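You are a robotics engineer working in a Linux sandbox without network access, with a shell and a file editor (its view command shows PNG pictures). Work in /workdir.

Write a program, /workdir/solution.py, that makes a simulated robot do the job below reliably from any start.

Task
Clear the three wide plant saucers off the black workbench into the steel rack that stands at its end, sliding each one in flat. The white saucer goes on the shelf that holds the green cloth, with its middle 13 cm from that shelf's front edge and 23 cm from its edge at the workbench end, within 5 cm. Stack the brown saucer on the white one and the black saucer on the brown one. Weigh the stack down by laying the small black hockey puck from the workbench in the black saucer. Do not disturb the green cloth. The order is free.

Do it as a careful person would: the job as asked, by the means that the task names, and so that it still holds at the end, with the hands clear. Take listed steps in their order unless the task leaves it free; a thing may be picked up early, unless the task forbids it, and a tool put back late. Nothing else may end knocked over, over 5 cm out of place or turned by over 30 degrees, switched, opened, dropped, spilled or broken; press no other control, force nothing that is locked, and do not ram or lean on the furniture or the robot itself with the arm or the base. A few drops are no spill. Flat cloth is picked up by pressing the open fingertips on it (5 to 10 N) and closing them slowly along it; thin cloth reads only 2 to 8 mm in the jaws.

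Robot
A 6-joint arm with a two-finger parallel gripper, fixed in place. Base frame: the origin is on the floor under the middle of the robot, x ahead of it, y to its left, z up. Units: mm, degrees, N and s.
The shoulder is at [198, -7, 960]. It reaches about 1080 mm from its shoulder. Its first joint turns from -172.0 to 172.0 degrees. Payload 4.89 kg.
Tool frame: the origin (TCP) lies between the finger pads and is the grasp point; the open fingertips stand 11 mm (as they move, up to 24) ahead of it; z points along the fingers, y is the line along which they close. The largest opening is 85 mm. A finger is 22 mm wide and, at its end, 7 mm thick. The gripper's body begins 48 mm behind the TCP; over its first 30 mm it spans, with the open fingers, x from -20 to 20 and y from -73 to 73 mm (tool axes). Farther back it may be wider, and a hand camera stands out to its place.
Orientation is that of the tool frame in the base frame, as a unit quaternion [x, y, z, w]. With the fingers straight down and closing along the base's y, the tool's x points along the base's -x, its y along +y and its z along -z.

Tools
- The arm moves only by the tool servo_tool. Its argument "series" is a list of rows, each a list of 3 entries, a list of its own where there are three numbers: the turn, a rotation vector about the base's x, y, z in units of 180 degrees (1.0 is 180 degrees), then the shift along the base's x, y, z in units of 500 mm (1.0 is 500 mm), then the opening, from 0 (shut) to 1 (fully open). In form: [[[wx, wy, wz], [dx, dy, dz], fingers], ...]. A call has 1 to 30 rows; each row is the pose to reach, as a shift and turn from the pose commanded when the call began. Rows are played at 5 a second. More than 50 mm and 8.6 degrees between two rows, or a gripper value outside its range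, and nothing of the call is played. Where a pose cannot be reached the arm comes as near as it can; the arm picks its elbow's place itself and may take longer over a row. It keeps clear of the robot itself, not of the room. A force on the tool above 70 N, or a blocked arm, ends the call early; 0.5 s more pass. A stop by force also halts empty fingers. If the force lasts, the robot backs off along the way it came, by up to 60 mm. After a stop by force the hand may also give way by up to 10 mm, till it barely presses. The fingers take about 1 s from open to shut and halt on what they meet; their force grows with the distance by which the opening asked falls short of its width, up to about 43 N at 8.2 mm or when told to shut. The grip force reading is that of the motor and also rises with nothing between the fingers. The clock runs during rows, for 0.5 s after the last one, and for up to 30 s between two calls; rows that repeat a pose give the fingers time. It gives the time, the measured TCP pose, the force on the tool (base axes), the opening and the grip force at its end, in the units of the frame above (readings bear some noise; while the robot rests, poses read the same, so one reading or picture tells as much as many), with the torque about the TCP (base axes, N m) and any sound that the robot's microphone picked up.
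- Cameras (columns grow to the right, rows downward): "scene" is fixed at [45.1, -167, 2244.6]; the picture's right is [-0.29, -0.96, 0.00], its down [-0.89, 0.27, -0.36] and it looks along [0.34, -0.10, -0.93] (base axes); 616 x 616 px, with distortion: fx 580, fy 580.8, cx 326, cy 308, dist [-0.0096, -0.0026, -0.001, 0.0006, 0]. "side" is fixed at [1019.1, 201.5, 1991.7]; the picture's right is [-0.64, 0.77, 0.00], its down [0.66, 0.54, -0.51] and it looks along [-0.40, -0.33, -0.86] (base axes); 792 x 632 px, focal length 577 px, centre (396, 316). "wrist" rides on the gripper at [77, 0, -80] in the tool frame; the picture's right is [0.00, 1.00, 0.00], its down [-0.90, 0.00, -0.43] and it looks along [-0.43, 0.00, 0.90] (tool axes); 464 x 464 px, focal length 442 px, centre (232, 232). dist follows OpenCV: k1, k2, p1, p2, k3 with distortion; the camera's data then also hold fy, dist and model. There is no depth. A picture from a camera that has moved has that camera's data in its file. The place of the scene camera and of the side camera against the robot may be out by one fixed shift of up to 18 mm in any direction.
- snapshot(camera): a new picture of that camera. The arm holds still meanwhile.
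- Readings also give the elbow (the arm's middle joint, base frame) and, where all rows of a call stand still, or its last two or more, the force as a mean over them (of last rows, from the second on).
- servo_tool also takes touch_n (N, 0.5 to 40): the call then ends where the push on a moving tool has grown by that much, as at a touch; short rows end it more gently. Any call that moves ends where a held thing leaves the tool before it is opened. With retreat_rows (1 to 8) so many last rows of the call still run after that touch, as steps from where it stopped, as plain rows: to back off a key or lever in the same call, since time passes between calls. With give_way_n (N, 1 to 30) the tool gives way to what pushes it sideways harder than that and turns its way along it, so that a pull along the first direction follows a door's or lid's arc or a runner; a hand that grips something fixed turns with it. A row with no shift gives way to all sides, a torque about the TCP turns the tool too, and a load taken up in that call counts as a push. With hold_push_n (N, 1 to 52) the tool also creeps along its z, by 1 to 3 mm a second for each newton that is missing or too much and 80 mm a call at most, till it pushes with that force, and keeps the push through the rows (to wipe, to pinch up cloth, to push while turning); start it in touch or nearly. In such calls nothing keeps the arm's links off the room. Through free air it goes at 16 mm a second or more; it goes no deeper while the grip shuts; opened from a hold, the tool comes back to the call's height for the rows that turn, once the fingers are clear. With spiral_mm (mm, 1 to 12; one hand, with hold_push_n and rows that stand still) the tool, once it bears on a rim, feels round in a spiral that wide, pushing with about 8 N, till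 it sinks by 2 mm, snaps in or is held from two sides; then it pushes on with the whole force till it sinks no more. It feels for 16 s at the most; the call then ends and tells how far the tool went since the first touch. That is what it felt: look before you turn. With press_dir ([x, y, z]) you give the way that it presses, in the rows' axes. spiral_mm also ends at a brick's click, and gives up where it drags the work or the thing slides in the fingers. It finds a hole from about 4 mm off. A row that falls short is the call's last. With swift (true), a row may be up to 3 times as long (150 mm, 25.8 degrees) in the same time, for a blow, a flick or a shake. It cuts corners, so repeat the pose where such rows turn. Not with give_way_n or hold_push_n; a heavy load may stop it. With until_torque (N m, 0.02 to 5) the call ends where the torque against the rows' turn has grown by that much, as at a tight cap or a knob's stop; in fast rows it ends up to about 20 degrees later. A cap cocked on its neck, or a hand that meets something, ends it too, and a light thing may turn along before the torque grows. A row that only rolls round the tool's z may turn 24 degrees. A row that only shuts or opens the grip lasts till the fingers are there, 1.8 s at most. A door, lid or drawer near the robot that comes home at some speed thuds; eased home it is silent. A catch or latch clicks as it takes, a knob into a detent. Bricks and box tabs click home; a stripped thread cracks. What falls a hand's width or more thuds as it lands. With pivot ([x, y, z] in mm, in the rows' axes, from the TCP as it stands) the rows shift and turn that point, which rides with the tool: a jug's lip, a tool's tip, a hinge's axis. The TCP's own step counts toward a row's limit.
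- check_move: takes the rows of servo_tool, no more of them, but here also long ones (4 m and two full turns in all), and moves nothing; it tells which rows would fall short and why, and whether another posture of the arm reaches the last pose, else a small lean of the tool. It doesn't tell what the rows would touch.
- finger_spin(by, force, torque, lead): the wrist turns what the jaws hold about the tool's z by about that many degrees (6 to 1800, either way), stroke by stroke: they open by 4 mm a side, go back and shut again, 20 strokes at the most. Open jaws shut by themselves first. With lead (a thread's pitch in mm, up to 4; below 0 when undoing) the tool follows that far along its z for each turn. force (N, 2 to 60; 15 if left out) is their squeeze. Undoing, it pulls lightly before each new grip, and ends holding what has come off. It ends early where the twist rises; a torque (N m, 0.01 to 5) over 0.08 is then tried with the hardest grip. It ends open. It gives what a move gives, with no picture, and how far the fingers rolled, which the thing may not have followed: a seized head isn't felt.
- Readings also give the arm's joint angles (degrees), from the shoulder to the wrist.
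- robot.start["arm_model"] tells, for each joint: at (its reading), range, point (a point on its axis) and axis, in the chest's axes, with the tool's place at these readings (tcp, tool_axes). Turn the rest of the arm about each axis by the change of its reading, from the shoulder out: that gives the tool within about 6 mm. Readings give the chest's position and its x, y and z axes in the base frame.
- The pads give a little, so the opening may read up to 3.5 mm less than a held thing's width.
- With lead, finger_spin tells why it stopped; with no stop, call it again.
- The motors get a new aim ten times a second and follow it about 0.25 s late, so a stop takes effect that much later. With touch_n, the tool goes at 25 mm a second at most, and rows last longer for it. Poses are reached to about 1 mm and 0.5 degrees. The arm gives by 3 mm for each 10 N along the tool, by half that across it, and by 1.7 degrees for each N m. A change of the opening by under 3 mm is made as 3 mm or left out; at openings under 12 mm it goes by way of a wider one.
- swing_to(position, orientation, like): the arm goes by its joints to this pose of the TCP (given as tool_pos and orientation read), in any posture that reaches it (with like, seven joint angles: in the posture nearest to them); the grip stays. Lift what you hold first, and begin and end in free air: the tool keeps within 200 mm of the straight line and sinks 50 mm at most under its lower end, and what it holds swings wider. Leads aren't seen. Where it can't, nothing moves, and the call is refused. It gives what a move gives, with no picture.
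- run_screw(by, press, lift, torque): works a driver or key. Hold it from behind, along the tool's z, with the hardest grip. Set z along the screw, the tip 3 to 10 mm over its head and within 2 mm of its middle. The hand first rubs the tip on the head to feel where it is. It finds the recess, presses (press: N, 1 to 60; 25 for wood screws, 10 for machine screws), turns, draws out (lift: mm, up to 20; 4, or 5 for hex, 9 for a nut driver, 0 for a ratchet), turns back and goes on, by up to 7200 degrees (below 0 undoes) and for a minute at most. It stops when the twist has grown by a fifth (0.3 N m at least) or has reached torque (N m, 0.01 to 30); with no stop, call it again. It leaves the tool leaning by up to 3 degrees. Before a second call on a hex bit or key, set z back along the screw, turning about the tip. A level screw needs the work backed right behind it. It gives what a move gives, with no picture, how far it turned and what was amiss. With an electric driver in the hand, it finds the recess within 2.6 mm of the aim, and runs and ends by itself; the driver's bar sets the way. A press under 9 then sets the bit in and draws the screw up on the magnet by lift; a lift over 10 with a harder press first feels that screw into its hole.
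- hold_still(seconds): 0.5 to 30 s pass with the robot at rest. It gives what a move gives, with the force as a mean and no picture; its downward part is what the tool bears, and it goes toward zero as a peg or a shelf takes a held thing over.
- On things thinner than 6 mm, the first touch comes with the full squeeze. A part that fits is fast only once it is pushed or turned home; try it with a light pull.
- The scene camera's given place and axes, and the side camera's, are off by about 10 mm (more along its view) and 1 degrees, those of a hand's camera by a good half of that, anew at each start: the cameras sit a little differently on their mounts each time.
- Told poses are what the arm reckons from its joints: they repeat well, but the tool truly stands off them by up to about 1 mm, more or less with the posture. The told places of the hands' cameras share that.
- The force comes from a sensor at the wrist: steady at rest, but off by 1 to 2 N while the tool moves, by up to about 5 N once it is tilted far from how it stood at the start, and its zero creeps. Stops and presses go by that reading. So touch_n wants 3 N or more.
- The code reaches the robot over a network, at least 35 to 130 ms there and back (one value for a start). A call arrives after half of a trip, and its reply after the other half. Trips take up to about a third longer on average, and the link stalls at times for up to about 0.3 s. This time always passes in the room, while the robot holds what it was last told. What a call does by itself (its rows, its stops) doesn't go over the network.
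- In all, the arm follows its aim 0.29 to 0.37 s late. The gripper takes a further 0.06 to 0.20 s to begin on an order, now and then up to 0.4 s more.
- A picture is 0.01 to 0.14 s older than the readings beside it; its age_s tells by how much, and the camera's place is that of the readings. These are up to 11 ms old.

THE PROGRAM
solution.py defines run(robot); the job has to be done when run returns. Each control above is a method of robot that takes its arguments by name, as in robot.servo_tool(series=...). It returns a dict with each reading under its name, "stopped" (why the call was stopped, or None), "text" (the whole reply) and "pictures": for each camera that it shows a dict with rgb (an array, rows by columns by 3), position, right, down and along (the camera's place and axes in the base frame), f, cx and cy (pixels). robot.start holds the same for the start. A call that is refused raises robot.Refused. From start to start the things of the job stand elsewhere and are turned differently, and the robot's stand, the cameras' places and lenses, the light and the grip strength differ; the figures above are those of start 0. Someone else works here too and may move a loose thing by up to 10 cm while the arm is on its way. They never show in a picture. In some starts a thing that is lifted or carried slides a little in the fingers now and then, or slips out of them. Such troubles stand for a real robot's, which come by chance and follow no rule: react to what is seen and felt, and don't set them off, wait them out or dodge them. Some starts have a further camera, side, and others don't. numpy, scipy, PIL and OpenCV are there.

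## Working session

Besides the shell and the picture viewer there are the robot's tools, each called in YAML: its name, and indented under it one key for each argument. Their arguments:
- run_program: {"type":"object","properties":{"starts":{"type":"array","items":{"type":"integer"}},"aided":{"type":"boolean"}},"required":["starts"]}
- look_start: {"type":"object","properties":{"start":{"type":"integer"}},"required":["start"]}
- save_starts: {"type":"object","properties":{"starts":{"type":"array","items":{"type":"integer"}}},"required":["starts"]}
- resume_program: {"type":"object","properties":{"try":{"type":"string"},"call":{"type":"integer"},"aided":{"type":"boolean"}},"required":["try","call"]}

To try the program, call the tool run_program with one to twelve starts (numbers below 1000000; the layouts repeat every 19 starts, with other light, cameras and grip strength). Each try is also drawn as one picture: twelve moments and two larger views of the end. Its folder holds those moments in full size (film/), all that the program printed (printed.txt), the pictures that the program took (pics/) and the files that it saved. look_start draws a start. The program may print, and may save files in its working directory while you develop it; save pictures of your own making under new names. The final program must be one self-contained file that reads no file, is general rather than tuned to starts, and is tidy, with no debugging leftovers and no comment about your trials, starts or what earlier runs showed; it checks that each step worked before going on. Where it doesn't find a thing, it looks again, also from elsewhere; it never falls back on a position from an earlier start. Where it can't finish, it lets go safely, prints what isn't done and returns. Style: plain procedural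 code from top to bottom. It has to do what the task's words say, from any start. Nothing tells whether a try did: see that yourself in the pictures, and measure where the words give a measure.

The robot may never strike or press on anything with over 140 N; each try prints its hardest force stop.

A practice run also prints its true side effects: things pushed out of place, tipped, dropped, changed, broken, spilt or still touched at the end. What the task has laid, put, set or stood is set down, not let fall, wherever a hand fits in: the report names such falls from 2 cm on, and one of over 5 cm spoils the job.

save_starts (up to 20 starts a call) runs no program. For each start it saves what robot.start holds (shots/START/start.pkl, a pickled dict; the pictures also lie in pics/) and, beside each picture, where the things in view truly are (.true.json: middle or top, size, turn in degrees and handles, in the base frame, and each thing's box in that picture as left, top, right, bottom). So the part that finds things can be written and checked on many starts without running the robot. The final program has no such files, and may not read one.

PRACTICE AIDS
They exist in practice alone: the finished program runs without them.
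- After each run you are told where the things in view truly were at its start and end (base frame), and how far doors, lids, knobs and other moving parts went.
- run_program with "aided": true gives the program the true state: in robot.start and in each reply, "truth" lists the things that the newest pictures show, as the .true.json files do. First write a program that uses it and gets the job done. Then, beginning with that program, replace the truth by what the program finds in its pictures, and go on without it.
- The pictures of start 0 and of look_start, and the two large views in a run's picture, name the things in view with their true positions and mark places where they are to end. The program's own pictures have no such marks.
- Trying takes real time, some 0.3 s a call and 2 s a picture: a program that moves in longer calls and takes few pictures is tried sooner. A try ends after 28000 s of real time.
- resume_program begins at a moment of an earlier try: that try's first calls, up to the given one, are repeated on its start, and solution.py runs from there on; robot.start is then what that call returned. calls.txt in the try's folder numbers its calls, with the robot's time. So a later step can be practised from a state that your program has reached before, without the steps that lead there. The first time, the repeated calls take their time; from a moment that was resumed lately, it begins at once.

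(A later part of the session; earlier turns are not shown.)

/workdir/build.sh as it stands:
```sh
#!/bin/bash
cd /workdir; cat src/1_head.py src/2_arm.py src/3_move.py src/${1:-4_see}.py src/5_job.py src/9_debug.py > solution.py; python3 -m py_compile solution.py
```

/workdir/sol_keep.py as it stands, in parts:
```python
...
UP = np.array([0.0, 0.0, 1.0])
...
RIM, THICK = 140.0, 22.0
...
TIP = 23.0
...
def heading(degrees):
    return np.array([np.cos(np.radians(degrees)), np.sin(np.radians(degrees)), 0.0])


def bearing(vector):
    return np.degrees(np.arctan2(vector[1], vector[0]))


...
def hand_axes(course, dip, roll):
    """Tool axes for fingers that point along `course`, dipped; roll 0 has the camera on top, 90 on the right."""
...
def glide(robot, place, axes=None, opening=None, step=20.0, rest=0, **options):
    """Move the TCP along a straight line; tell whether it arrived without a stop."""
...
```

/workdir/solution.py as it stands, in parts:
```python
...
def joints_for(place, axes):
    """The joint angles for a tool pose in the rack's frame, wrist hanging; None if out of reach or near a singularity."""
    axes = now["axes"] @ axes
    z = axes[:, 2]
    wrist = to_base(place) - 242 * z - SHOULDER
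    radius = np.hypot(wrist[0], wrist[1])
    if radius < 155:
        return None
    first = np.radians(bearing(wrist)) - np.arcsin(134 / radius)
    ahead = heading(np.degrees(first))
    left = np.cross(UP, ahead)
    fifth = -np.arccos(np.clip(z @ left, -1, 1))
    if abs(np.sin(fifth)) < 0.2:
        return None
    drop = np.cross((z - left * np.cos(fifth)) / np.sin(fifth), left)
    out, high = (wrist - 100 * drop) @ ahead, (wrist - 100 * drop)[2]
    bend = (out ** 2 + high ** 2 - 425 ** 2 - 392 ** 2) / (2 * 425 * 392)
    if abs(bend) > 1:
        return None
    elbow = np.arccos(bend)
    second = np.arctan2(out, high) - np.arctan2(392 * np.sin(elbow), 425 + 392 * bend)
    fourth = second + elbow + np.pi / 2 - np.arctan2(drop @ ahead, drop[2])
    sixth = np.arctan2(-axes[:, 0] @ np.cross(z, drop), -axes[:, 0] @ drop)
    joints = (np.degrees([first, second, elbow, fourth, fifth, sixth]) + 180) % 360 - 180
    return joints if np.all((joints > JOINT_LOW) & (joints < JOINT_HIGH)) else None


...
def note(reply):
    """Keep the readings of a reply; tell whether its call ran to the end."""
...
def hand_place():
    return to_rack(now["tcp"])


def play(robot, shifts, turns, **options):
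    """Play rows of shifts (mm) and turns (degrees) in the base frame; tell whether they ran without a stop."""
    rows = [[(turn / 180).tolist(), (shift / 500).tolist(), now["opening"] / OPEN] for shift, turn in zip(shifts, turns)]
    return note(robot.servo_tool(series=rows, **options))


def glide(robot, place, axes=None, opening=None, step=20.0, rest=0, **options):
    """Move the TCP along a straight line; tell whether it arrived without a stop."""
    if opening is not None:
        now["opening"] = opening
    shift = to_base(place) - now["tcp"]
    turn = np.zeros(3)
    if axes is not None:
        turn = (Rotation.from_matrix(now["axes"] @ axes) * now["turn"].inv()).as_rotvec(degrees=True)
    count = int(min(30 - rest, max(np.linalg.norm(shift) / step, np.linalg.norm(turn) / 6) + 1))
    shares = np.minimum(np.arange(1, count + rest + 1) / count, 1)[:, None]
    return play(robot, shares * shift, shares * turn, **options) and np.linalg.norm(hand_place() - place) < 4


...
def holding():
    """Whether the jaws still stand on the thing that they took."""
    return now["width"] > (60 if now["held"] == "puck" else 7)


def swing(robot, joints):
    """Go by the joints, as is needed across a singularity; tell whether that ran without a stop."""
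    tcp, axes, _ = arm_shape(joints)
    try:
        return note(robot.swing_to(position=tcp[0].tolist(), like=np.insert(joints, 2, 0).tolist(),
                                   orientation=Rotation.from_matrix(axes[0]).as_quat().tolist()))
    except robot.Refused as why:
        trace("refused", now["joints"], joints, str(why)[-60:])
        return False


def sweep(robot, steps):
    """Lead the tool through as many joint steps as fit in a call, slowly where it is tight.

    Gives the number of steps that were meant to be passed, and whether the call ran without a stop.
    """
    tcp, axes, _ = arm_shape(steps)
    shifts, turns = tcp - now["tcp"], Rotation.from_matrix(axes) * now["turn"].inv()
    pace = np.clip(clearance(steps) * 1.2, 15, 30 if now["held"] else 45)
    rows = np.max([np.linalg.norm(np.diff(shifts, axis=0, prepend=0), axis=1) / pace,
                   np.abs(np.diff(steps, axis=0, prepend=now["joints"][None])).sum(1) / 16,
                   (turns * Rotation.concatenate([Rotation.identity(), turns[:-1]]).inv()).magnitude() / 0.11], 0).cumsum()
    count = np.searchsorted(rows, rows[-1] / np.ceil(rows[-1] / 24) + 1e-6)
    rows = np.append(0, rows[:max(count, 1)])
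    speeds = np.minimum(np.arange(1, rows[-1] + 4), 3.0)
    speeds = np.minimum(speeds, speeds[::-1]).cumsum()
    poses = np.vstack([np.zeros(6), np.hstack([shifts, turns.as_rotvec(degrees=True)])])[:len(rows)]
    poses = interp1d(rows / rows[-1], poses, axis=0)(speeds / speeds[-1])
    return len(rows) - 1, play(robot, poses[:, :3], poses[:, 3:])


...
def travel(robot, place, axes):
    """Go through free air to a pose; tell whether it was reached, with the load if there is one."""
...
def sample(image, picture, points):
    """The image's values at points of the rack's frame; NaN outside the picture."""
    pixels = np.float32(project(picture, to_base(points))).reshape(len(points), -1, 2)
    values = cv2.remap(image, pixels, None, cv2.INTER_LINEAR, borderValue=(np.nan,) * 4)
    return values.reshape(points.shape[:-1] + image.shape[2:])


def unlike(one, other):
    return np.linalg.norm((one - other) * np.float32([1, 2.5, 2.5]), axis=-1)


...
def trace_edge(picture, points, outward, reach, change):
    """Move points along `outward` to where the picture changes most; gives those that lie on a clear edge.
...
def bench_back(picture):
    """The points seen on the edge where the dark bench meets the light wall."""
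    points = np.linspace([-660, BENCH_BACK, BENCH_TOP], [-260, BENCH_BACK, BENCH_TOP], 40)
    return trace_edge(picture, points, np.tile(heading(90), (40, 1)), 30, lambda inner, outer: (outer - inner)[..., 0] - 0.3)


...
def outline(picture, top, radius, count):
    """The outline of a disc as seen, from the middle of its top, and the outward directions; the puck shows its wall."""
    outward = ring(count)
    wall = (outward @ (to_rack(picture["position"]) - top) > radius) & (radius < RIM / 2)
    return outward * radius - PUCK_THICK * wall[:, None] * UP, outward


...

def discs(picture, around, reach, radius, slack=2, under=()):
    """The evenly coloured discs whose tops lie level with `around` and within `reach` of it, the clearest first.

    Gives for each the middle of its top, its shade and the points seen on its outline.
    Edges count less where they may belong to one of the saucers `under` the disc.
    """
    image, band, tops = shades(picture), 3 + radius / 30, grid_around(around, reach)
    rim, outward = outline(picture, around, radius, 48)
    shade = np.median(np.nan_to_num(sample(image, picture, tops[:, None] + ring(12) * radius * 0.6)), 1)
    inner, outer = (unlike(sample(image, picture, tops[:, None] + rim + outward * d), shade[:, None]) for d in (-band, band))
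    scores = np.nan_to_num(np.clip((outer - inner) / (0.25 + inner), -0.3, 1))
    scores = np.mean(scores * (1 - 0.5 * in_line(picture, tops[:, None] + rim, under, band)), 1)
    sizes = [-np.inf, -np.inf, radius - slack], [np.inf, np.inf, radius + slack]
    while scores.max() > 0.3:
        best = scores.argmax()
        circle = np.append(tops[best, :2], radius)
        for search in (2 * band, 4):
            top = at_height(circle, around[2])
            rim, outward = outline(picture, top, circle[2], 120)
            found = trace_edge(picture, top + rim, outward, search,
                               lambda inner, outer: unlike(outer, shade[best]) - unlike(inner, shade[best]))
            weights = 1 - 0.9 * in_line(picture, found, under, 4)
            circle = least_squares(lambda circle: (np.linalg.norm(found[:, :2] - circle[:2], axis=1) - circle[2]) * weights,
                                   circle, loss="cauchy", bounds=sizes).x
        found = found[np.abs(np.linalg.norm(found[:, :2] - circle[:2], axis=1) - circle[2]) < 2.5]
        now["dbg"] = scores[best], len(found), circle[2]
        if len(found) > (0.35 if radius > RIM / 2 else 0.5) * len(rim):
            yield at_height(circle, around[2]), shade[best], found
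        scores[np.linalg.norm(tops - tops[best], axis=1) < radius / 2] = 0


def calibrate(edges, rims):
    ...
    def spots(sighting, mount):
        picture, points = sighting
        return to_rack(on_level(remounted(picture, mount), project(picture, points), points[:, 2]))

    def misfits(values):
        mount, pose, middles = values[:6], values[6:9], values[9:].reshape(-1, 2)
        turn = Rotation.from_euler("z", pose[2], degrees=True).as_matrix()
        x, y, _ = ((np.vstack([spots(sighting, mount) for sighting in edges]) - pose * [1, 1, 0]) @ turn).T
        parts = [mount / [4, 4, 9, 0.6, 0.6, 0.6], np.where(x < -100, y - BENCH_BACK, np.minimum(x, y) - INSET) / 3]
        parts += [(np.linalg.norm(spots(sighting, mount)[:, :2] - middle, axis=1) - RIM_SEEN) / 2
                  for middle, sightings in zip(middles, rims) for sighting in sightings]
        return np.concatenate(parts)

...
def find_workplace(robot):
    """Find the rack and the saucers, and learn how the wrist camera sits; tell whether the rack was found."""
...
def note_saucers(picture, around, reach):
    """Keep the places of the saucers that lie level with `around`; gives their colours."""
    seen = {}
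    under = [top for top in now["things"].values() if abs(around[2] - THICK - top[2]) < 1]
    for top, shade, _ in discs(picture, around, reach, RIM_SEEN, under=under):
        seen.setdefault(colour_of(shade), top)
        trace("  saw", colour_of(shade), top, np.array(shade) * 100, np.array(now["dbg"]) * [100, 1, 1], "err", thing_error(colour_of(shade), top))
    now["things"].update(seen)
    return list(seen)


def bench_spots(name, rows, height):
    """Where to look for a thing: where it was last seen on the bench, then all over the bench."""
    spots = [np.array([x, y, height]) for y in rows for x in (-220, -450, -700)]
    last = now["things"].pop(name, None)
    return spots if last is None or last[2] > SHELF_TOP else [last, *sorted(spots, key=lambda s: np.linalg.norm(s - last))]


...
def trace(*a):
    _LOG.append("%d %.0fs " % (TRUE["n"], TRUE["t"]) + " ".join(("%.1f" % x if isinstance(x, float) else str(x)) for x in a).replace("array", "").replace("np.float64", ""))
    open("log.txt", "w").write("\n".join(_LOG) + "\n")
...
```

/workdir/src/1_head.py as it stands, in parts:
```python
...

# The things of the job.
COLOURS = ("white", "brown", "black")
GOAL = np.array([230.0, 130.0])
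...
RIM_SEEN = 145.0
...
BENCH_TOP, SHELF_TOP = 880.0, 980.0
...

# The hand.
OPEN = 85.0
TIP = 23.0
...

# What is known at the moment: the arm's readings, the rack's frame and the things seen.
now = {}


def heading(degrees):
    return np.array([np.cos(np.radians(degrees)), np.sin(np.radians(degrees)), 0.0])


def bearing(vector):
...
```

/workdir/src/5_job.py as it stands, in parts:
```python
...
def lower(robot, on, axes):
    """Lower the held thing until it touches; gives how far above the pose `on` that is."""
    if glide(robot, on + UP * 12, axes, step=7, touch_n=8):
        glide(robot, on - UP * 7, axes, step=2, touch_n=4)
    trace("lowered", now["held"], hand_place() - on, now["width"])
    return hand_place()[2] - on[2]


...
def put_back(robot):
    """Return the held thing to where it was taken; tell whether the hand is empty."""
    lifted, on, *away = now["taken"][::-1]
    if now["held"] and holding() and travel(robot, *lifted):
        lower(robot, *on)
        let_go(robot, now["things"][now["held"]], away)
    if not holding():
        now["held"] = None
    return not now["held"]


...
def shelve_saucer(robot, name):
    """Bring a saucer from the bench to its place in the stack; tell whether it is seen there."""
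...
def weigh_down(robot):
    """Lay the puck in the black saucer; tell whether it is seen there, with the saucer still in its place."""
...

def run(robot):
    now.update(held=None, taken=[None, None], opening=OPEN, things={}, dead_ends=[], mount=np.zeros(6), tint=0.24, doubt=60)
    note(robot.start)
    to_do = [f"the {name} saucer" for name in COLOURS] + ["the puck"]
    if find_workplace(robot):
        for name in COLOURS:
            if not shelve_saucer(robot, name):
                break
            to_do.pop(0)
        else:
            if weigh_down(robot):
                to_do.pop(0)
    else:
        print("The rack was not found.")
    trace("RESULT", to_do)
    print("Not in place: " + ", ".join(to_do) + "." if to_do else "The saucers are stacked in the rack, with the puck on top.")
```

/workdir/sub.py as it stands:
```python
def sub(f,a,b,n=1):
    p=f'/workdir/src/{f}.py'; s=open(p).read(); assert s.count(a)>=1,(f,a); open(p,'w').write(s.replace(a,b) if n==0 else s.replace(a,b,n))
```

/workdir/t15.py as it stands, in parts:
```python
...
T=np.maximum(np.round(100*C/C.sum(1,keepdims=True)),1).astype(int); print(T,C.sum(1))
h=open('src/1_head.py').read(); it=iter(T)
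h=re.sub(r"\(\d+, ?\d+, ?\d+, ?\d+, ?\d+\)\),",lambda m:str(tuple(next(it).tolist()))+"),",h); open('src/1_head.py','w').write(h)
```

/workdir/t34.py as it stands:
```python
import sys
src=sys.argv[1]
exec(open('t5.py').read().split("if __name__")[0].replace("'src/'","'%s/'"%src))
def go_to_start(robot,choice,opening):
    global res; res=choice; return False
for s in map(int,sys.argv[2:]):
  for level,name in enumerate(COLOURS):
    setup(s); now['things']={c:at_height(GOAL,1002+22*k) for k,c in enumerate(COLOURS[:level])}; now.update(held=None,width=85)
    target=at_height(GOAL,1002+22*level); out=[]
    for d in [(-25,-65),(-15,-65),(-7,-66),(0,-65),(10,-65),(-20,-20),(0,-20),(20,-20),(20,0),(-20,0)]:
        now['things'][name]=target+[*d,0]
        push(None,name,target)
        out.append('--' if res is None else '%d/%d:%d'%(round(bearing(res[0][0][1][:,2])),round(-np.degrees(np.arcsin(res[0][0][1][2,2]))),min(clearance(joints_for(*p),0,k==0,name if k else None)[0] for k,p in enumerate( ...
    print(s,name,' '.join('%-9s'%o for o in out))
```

```bash
cd /workdir && python3 - <<'EOF'
from sub import sub
sub('5_job','if skew < 40:','if skew < 58:')
sub('5_job','itertools.product(range(39, 121, 3), (0, 15, 30, 45, 60), (28, 16))','itertools.product(range(33, 121, 3), (0, 15, 30, 45, 60), (28, 16))')
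EOF
python3 t34.py src 11 7 0 8 1
```

```text
11 white 33/15:27  33/15:26  33/15:7   33/0:7    --        42/30:9   33/45:30  --        --        --       
11 brown 36/15:37  33/15:26  33/15:7   33/0:8    --        42/15:12  33/45:29  --        --        --       
11 black 36/15:43  33/15:26  33/0:25   33/0:9    --        42/15:12  33/45:29  --        --        --       
7 white 33/15:27  33/15:18  33/45:9   --        --        42/30:9   33/15:17  --        --        --       
7 brown 33/15:27  33/15:17  33/45:9   --        --        42/15:12  33/15:17  --        --        --       
7 black 33/15:27  33/15:17  33/45:10  --        --        42/15:12  33/15:18  --        --        --       
0 white 39/15:32  36/15:36  33/15:35  33/15:26  42/60:11  42/30:9   36/15:39  --        --        --       
0 brown 39/15:39  36/15:40  33/15:35  33/15:25  42/60:11  42/15:12  36/15:34  --        --        --       
0 black 39/15:44  36/15:40  33/15:35  33/15:25  --        42/15:12  36/15:34  --        --        --       
8 white 39/15:32  33/15:33  33/15:27  33/15:19  --        42/30:9   33/15:37  90/15:14  --        --       
8 brown 39/15:36  33/15:37  33/15:27  33/15:19  --        42/15:12  33/15:32  90/15:23  --        --       
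8 black 39/15:36  33/15:37  33/15:27  33/15:20  --        42/15:12  33/15:32  90/15:23  --        --       
1 white 69/15:41  78/15:45  84/15:45  90/15:45  99/15:45  42/30:9   90/15:45  93/30:22  --        --       
1 brown 69/15:45  78/15:45  84/15:45  90/15:45  99/15:45  42/15:12  90/15:45  102/15:22 --        --       
1 black 69/15:45  78/15:45  84/15:45  90/15:45  99/15:45  42/15:12  90/15:45  99/15:40  --        --       
```

```bash
cd /workdir && python3 - <<'EOF'
from sub import sub
sub('5_job','''    way = heading(bearing(to - top))
    options = []
    for course, dip, room in itertools.product(range(33, 121, 3), (0, 15, 30, 45, 60), (28, 16)):
        skew, axes = abs(course - bearing(way)), hand_axes(course, dip, 90)
        corner = 11 * np.clip(way @ axes[:, 0] * 12, -1, 1)
        tip = -way * (RIM + dip / 10) - UP * (9 if dip > 30 else 3) - axes @ [corner, 0, TIP]
        before, end = top + tip - way * room, to + tip - way * 1.5
        if skew < 58:
            options.append((skew / 2 + abs(dip - 15) / 5 - room / 2,
                            [(place, axes) for place in (before + UP * 45, before, end, end - way * 20 + UP * 45)]))
''','''    options = []
    for course, dip, room, veer in itertools.product(range(33, 121, 3), range(0, 61, 15), (28, 16), (0, -7, -14, -21)):
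        way, axes = heading(bearing(to - top) + veer), hand_axes(course, dip, 90)
        skew, shift = abs(course - bearing(way)), way * (way @ (to - top))
        corner = 11 * np.clip(way @ axes[:, 0] * 12, -1, 1)
        tip = top - way * (RIM + dip / 10) - UP * (9 if dip > 30 else 3) - axes @ [corner, 0, TIP]
        before, end = tip - way * room, tip + shift - way * 1.5
        if skew < 48:
            cost = skew / 2 + abs(dip - 15) / 5 - room / 2 + 2 * np.linalg.norm(top + shift - to) - veer / 2
            poses = [(place, axes) for place in (before + UP * 45, before, end, end - way * 20 + UP * 45)]
            options.append((cost, poses, way))
''')
sub('5_job','''    above, before, end, _ = choice[0]
    if glide(robot, *before, step=8, touch_n=6):''','''    (above, before, end, _), way = choice
    if glide(robot, *before, step=8, touch_n=6):''')
EOF
sed -i "s/out.append('--' if res is None else '%d\/%d:%d'%(/out.append('--' if res is None else '%d %d\/%d:%d'%(round(bearing(res[1])-bearing(-np.array(d))),/; s/%-9s/%-13s/" t34.py; time python3 t34.py src 11 7 0 8 1
```

```text
11 white 0 33/15:27    0 33/15:26    -7 33/15:20   -14 33/15:17  -21 33/15:9   0 42/30:9     -14 33/15:34  --            --            --           
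11 brown 0 36/15:37    0 33/15:26    -7 33/15:20   -14 33/15:17  -21 33/0:14   0 42/15:12    -14 33/15:38  --            --            --           
11 black 0 36/15:43    0 33/15:26    -7 33/15:20   -7 36/0:15    -21 33/0:25   0 42/15:12    -14 33/15:38  --            --            --           
7 white 0 33/15:27    0 33/15:18    -7 33/15:15   -14 33/15:14  -21 33/30:10  0 42/30:9     -14 33/15:32  --            --            --           
7 brown 0 33/15:27    0 33/15:17    -7 33/15:14   -14 33/15:14  -21 33/30:10  0 42/15:12    -14 33/15:32  --            --            --           
7 black 0 33/15:27    0 33/15:17    -7 33/15:14   -14 33/15:14  -21 33/15:9   0 42/15:12    -14 33/15:32  --            --            --           
0 white 0 39/15:32    0 36/15:36    0 36/15:25    -7 36/15:24   -7 45/60:11   0 42/30:9     -7 39/15:41   --            --            --           
0 brown 0 39/15:39    0 36/15:40    0 36/15:25    -7 36/15:24   -14 39/45:22  0 42/15:12    -7 39/15:38   --            --            --           
0 black 0 39/15:44    0 36/15:40    0 36/15:25    -7 36/15:24   -14 39/45:21  0 42/15:12    -7 39/15:38   --            --            --           
8 white 0 39/15:32    0 33/15:33    0 36/15:19    -7 36/15:19   -21 33/15:29  0 42/30:9     -7 36/15:38   0 90/15:14    --            --           
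8 brown 0 39/15:36    0 33/15:37    0 36/15:19    -7 36/15:18   -21 33/15:29  0 42/15:12    -7 36/15:37   0 90/15:23    --            --           
8 black 0 39/15:36    0 33/15:37    0 36/15:18    -7 36/15:18   -21 33/15:29  0 42/15:12    -7 36/15:37   0 90/15:23    --            --           
1 white 0 69/15:41    0 78/15:45    0 84/15:45    0 90/15:45    0 99/15:45    0 42/30:9     0 90/15:45    0 93/30:22    --            --           
1 brown 0 69/15:45    0 78/15:45    0 84/15:45    0 90/15:45    0 99/15:45    0 42/15:12    0 90/15:45    0 102/15:22   --            --           
1 black 0 69/15:45    0 78/15:45    0 84/15:45    0 90/15:45    0 99/15:45    0 42/15:12    0 90/15:45    0 99/15:40    --            --           
real	1m9.419s
user	1m9.525s
sys	0m0.032s
```

```bash
cd /workdir && python3 - <<'EOF'
import numpy as np, warnings
from scipy.optimize import least_squares
f=np.zeros((0,3))
try:
    r=least_squares(lambda c:(np.linalg.norm(f[:,:2]-c[:2],axis=1)-c[2]),[0,0,145.],loss='cauchy',bounds=([-np.inf,-np.inf,143],[np.inf,np.inf,147])); print(r.x)
except Exception as e: print('ERR',repr(e))
EOF
cat > final.py <<'EOF'
import re
s=''.join(open('/workdir/src/'+f+'.py').read() for f in ('1_head','2_arm','3_move','4_see','5_job'))
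out=[l for l in s.split('\n') if not re.match(r'\s*(trace\(|now\["(tag|dbg)"\] =)',l)]
s='\n'.join(out).replace('except robot.Refused as why:','except robot.Refused:')
s=re.sub(r'\n+(# -{20})',r'\n\n\n\1',s).rstrip()+'\n'
open('/workdir/solution.py','w').write(s); compile(s,'solution.py','exec')
EOF
python3 final.py; wc solution.py; awk 'length>120{print NR": "length}' solution.py | tr '\n' ' '; python3 -m pyflakes solution.py 2>&1 | head; grep -n "opening=" solution.py | cut -c1-140
```

```text
[  0.   0. 145.]
 1181  7421 55991 solution.py
131: 122 370: 121 417: 123 672: 125 685: 121 709: 125 722: 124 821: 123 1168: 124 1181: 127 
python3.13: No module named pyflakes
197:def clearance(joints, opening=None, fingers=True, without=None):
374:def glide(robot, place, axes=None, opening=None, step=20.0, rest=0, **options):
389:        glide(robot, hand_place(), opening=opening, rest=5)
1168:    now.update(held=None, taken=[None, None], opening=OPEN, things={}, dead_ends=[], mount=np.zeros(6), tint=0.24, doubt=60)
```

```bash
cd /workdir && python3 - <<'EOF'
from sub import sub
sub('2_arm','''    """The joint angles for a tool pose in the rack's frame, wrist hanging; None if out of reach or near a singularity."""''',
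 '''    """The joint angles for a tool pose in the rack's frame, wrist hanging; None if out of reach or near singular."""''') if False else None
sub('1_head','''    """The joint angles for a tool pose in the rack's frame, wrist hanging; None if out of reach or near a singularity."""''',
 '''    """The joint angles for a tool pose in the rack's frame, wrist hanging; None if out of reach or near singular."""''') if "near a singularity" in open('src/1_head.py').read() else sub('2_arm','None if out of reach or near a singularity','None if out of reach or near singular')
sub('3_move','''    rows = [[(turn / 180).tolist(), (shift / 500).tolist(), now["opening"] / OPEN] for shift, turn in zip(shifts, turns)]
    return note(robot.servo_tool(series=rows, **options))
''','''    rows = [[turn, shift, now["opening"] / OPEN] for turn, shift in zip((turns / 180).tolist(), (shifts / 500).tolist())]
    try:
        return note(robot.servo_tool(series=rows, **options))
    except robot.Refused as why:
        trace("refused play", str(why)[-100:])
        return False
'''.replace('''    rows = [[turn, shift, now["opening"] / OPEN] for turn, shift in zip((turns / 180).tolist(), (shifts / 500).tolist())]
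''','''    fingers = now["opening"] / OPEN
    rows = [[(turn / 180).tolist(), (shift / 500).tolist(), fingers] for shift, turn in zip(shifts, turns)]
'''))
sub('3_move','''def glide(robot, place, axes=None, opening=None, step=20.0, rest=0, **options):
    """Move the TCP along a straight line; tell whether it arrived without a stop."""
    if opening is not None:
        now["opening"] = opening
''','''def glide(robot, place, axes=None, step=20.0, rest=0, **options):
    """Move the TCP along a straight line and stay for `rest` rows; tell whether it arrived without a stop."""
''')
sub('3_move','''        glide(robot, hand_place(), opening=opening, rest=5)''','''        now["opening"] = opening
        glide(robot, hand_place(), rest=5)''')
sub('3_move','''    rows = np.max([np.linalg.norm(np.diff(shifts, axis=0, prepend=0), axis=1) / pace,
                   np.abs(np.diff(steps, axis=0, prepend=now["joints"][None])).sum(1) / 16,
                   (turns * Rotation.concatenate([Rotation.identity(), turns[:-1]]).inv()).magnitude() / 0.11], 0).cumsum()
''','''    by_shift = np.linalg.norm(np.diff(shifts, axis=0, prepend=0), axis=1) / pace
    by_turn = (turns * Rotation.concatenate([Rotation.identity(), turns[:-1]]).inv()).magnitude() / 0.11
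    by_joints = np.abs(np.diff(steps, axis=0, prepend=now["joints"][None])).sum(1) / 16
    rows = np.max([by_shift, by_turn, by_joints], 0).cumsum()
''')
sub('4_see','''    return trace_edge(picture, points, np.tile(heading(90), (40, 1)), 30, lambda inner, outer: (outer - inner)[..., 0] - 0.3)''',
'''    outward = np.tile(heading(90), (40, 1))
    return trace_edge(picture, points, outward, 30, lambda inner, outer: (outer - inner)[..., 0] - 0.3)''')
sub('4_see','''"""The outline of a disc as seen, from the middle of its top, and the outward directions; the puck shows its wall."""''',
'''"""A disc's outline as seen, from the middle of its top, and the outward directions; the puck shows its wall."""''')
sub('4_see','''    inner, outer = (unlike(sample(image, picture, tops[:, None] + rim + outward * d), shade[:, None]) for d in (-band, band))''',
'''    inner, outer = (unlike(sample(image, picture, tops[:, None] + rim + outward * offset), shade[:, None])
                    for offset in (-band, band))''')
sub('4_see','''            circle = least_squares(lambda circle: (np.linalg.norm(found[:, :2] - circle[:2], axis=1) - circle[2]) * weights,
                                   circle, loss="cauchy", bounds=sizes).x
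        found = found[np.abs(np.linalg.norm(found[:, :2] - circle[:2], axis=1) - circle[2]) < 2.5]''',
'''            circle = least_squares(lambda c: off_circle(found, c) * weights, circle, loss="cauchy", bounds=sizes).x
        found = found[np.abs(off_circle(found, circle)) < 2.5]''')
sub('4_see','''def discs(picture''','''def off_circle(points, circle):
    return np.linalg.norm(points[:, :2] - circle[:2], axis=1) - circle[2]


def discs(picture''')
sub('4_see','''        parts += [(np.linalg.norm(spots(sighting, mount)[:, :2] - middle, axis=1) - RIM_SEEN) / 2''','''        parts += [off_circle(spots(sighting, mount), [*middle, RIM_SEEN]) / 2''')
sub('4_see','''    return spots if last is None or last[2] > SHELF_TOP else [last, *sorted(spots, key=lambda s: np.linalg.norm(s - last))]''',
'''    if last is None or last[2] > SHELF_TOP:
        return spots
    return [last, *sorted(spots, key=lambda spot: np.linalg.norm(spot - last))]''')
sub('4_see','''    return list(seen)''','''    return seen.keys()''')
sub('5_job','''    lifted, on, *away = now["taken"][::-1]
    if now["held"] and holding() and travel(robot, *lifted):
        lower(robot, *on)
''','''    if now["held"] and holding() and travel(robot, *now["taken"][-1]):
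        on, *away = now["taken"][-2::-1]
        lower(robot, *on)
''')
s=open('src/5_job.py').read()
s=s[:s.index('def run(robot):')]+'''def do_job(robot):
    """Work through the job as far as it goes; gives what is left undone."""
    steps = [f"the {name} saucer" for name in COLOURS] + ["the puck"]
    if not find_workplace(robot):
        print("The rack was not found.")
        return steps
    for done, name in enumerate(COLOURS):
        if not shelve_saucer(robot, name):
            return steps[done:]
    return [] if weigh_down(robot) else steps[-1:]


def run(robot):
    now.update(held=None, opening=OPEN, things={}, dead_ends=[], mount=np.zeros(6), tint=0.24, doubt=60)
    note(robot.start)
    undone = do_job(robot)
    trace("RESULT", undone)
    if undone:
        print("Not in place: " + ", ".join(undone) + ".")
    else:
        print("The saucers are stacked in the rack, with the puck on top.")
'''
open('src/5_job.py','w').write(s)
sub('1_head','''# What is known at the moment: the arm's readings, the rack's frame and the things seen.
''','''# What is known at the moment:
#   joints, tcp, turn, width, twist   the arm's last readings
#   opening, held, taken              the opening asked, the thing in the jaws and the poses by which it was taken
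#   dead_ends                         postures at which the arm fell short
#   origin, axes, doubt               the rack's frame, and how far it may be off
#   mount, tint                       the wrist camera's true seat, and the redness that parts brown from black
#   things                            the middle of each thing's top, as last seen
''')
sub('1_head','''# The things of the job.
''','''# The things of the job. A saucer's rim has the radius RIM, but its top shows a little wider.
''')
sub('1_head','''# The hand.
''','''# The hand: its opening, the shut fingertips' lead, how it takes a saucer and the puck, and its camera.
''')
EOF
python3 final.py; awk 'length>120{print NR": "length}' solution.py | tr '\n' ' '; grep -n "RIM_SEEN\|BENCH_BACK\|INSET" solution.py | head -20
```

```text
24:RIM_SEEN = 145.0
29:BENCH_FRONT, BENCH_BACK = -135.0, 422.0
31:INSET = 9.0
643:    sides = ((50, INSET), (620, INSET), -90), ((INSET, 50), (INSET, 370), 180), ((50, 408), (620, 408), 90)
681:    points = np.linspace([-660, BENCH_BACK, BENCH_TOP], [-260, BENCH_BACK, BENCH_TOP], 40)
707:        inside |= np.linalg.norm(spots - top, axis=-1) < RIM_SEEN + margin
758:        parts = [mount / [4, 4, 9, 0.6, 0.6, 0.6], np.where(x < -100, y - BENCH_BACK, np.minimum(x, y) - INSET) / 3]
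759:        parts += [off_circle(spots(sighting, mount), [*middle, RIM_SEEN]) / 2
804:        for top, shade, rim in discs(picture, spot, 240, RIM_SEEN, slack=8):
826:    for top, shade, _ in discs(picture, around, reach, RIM_SEEN, under=under):
```

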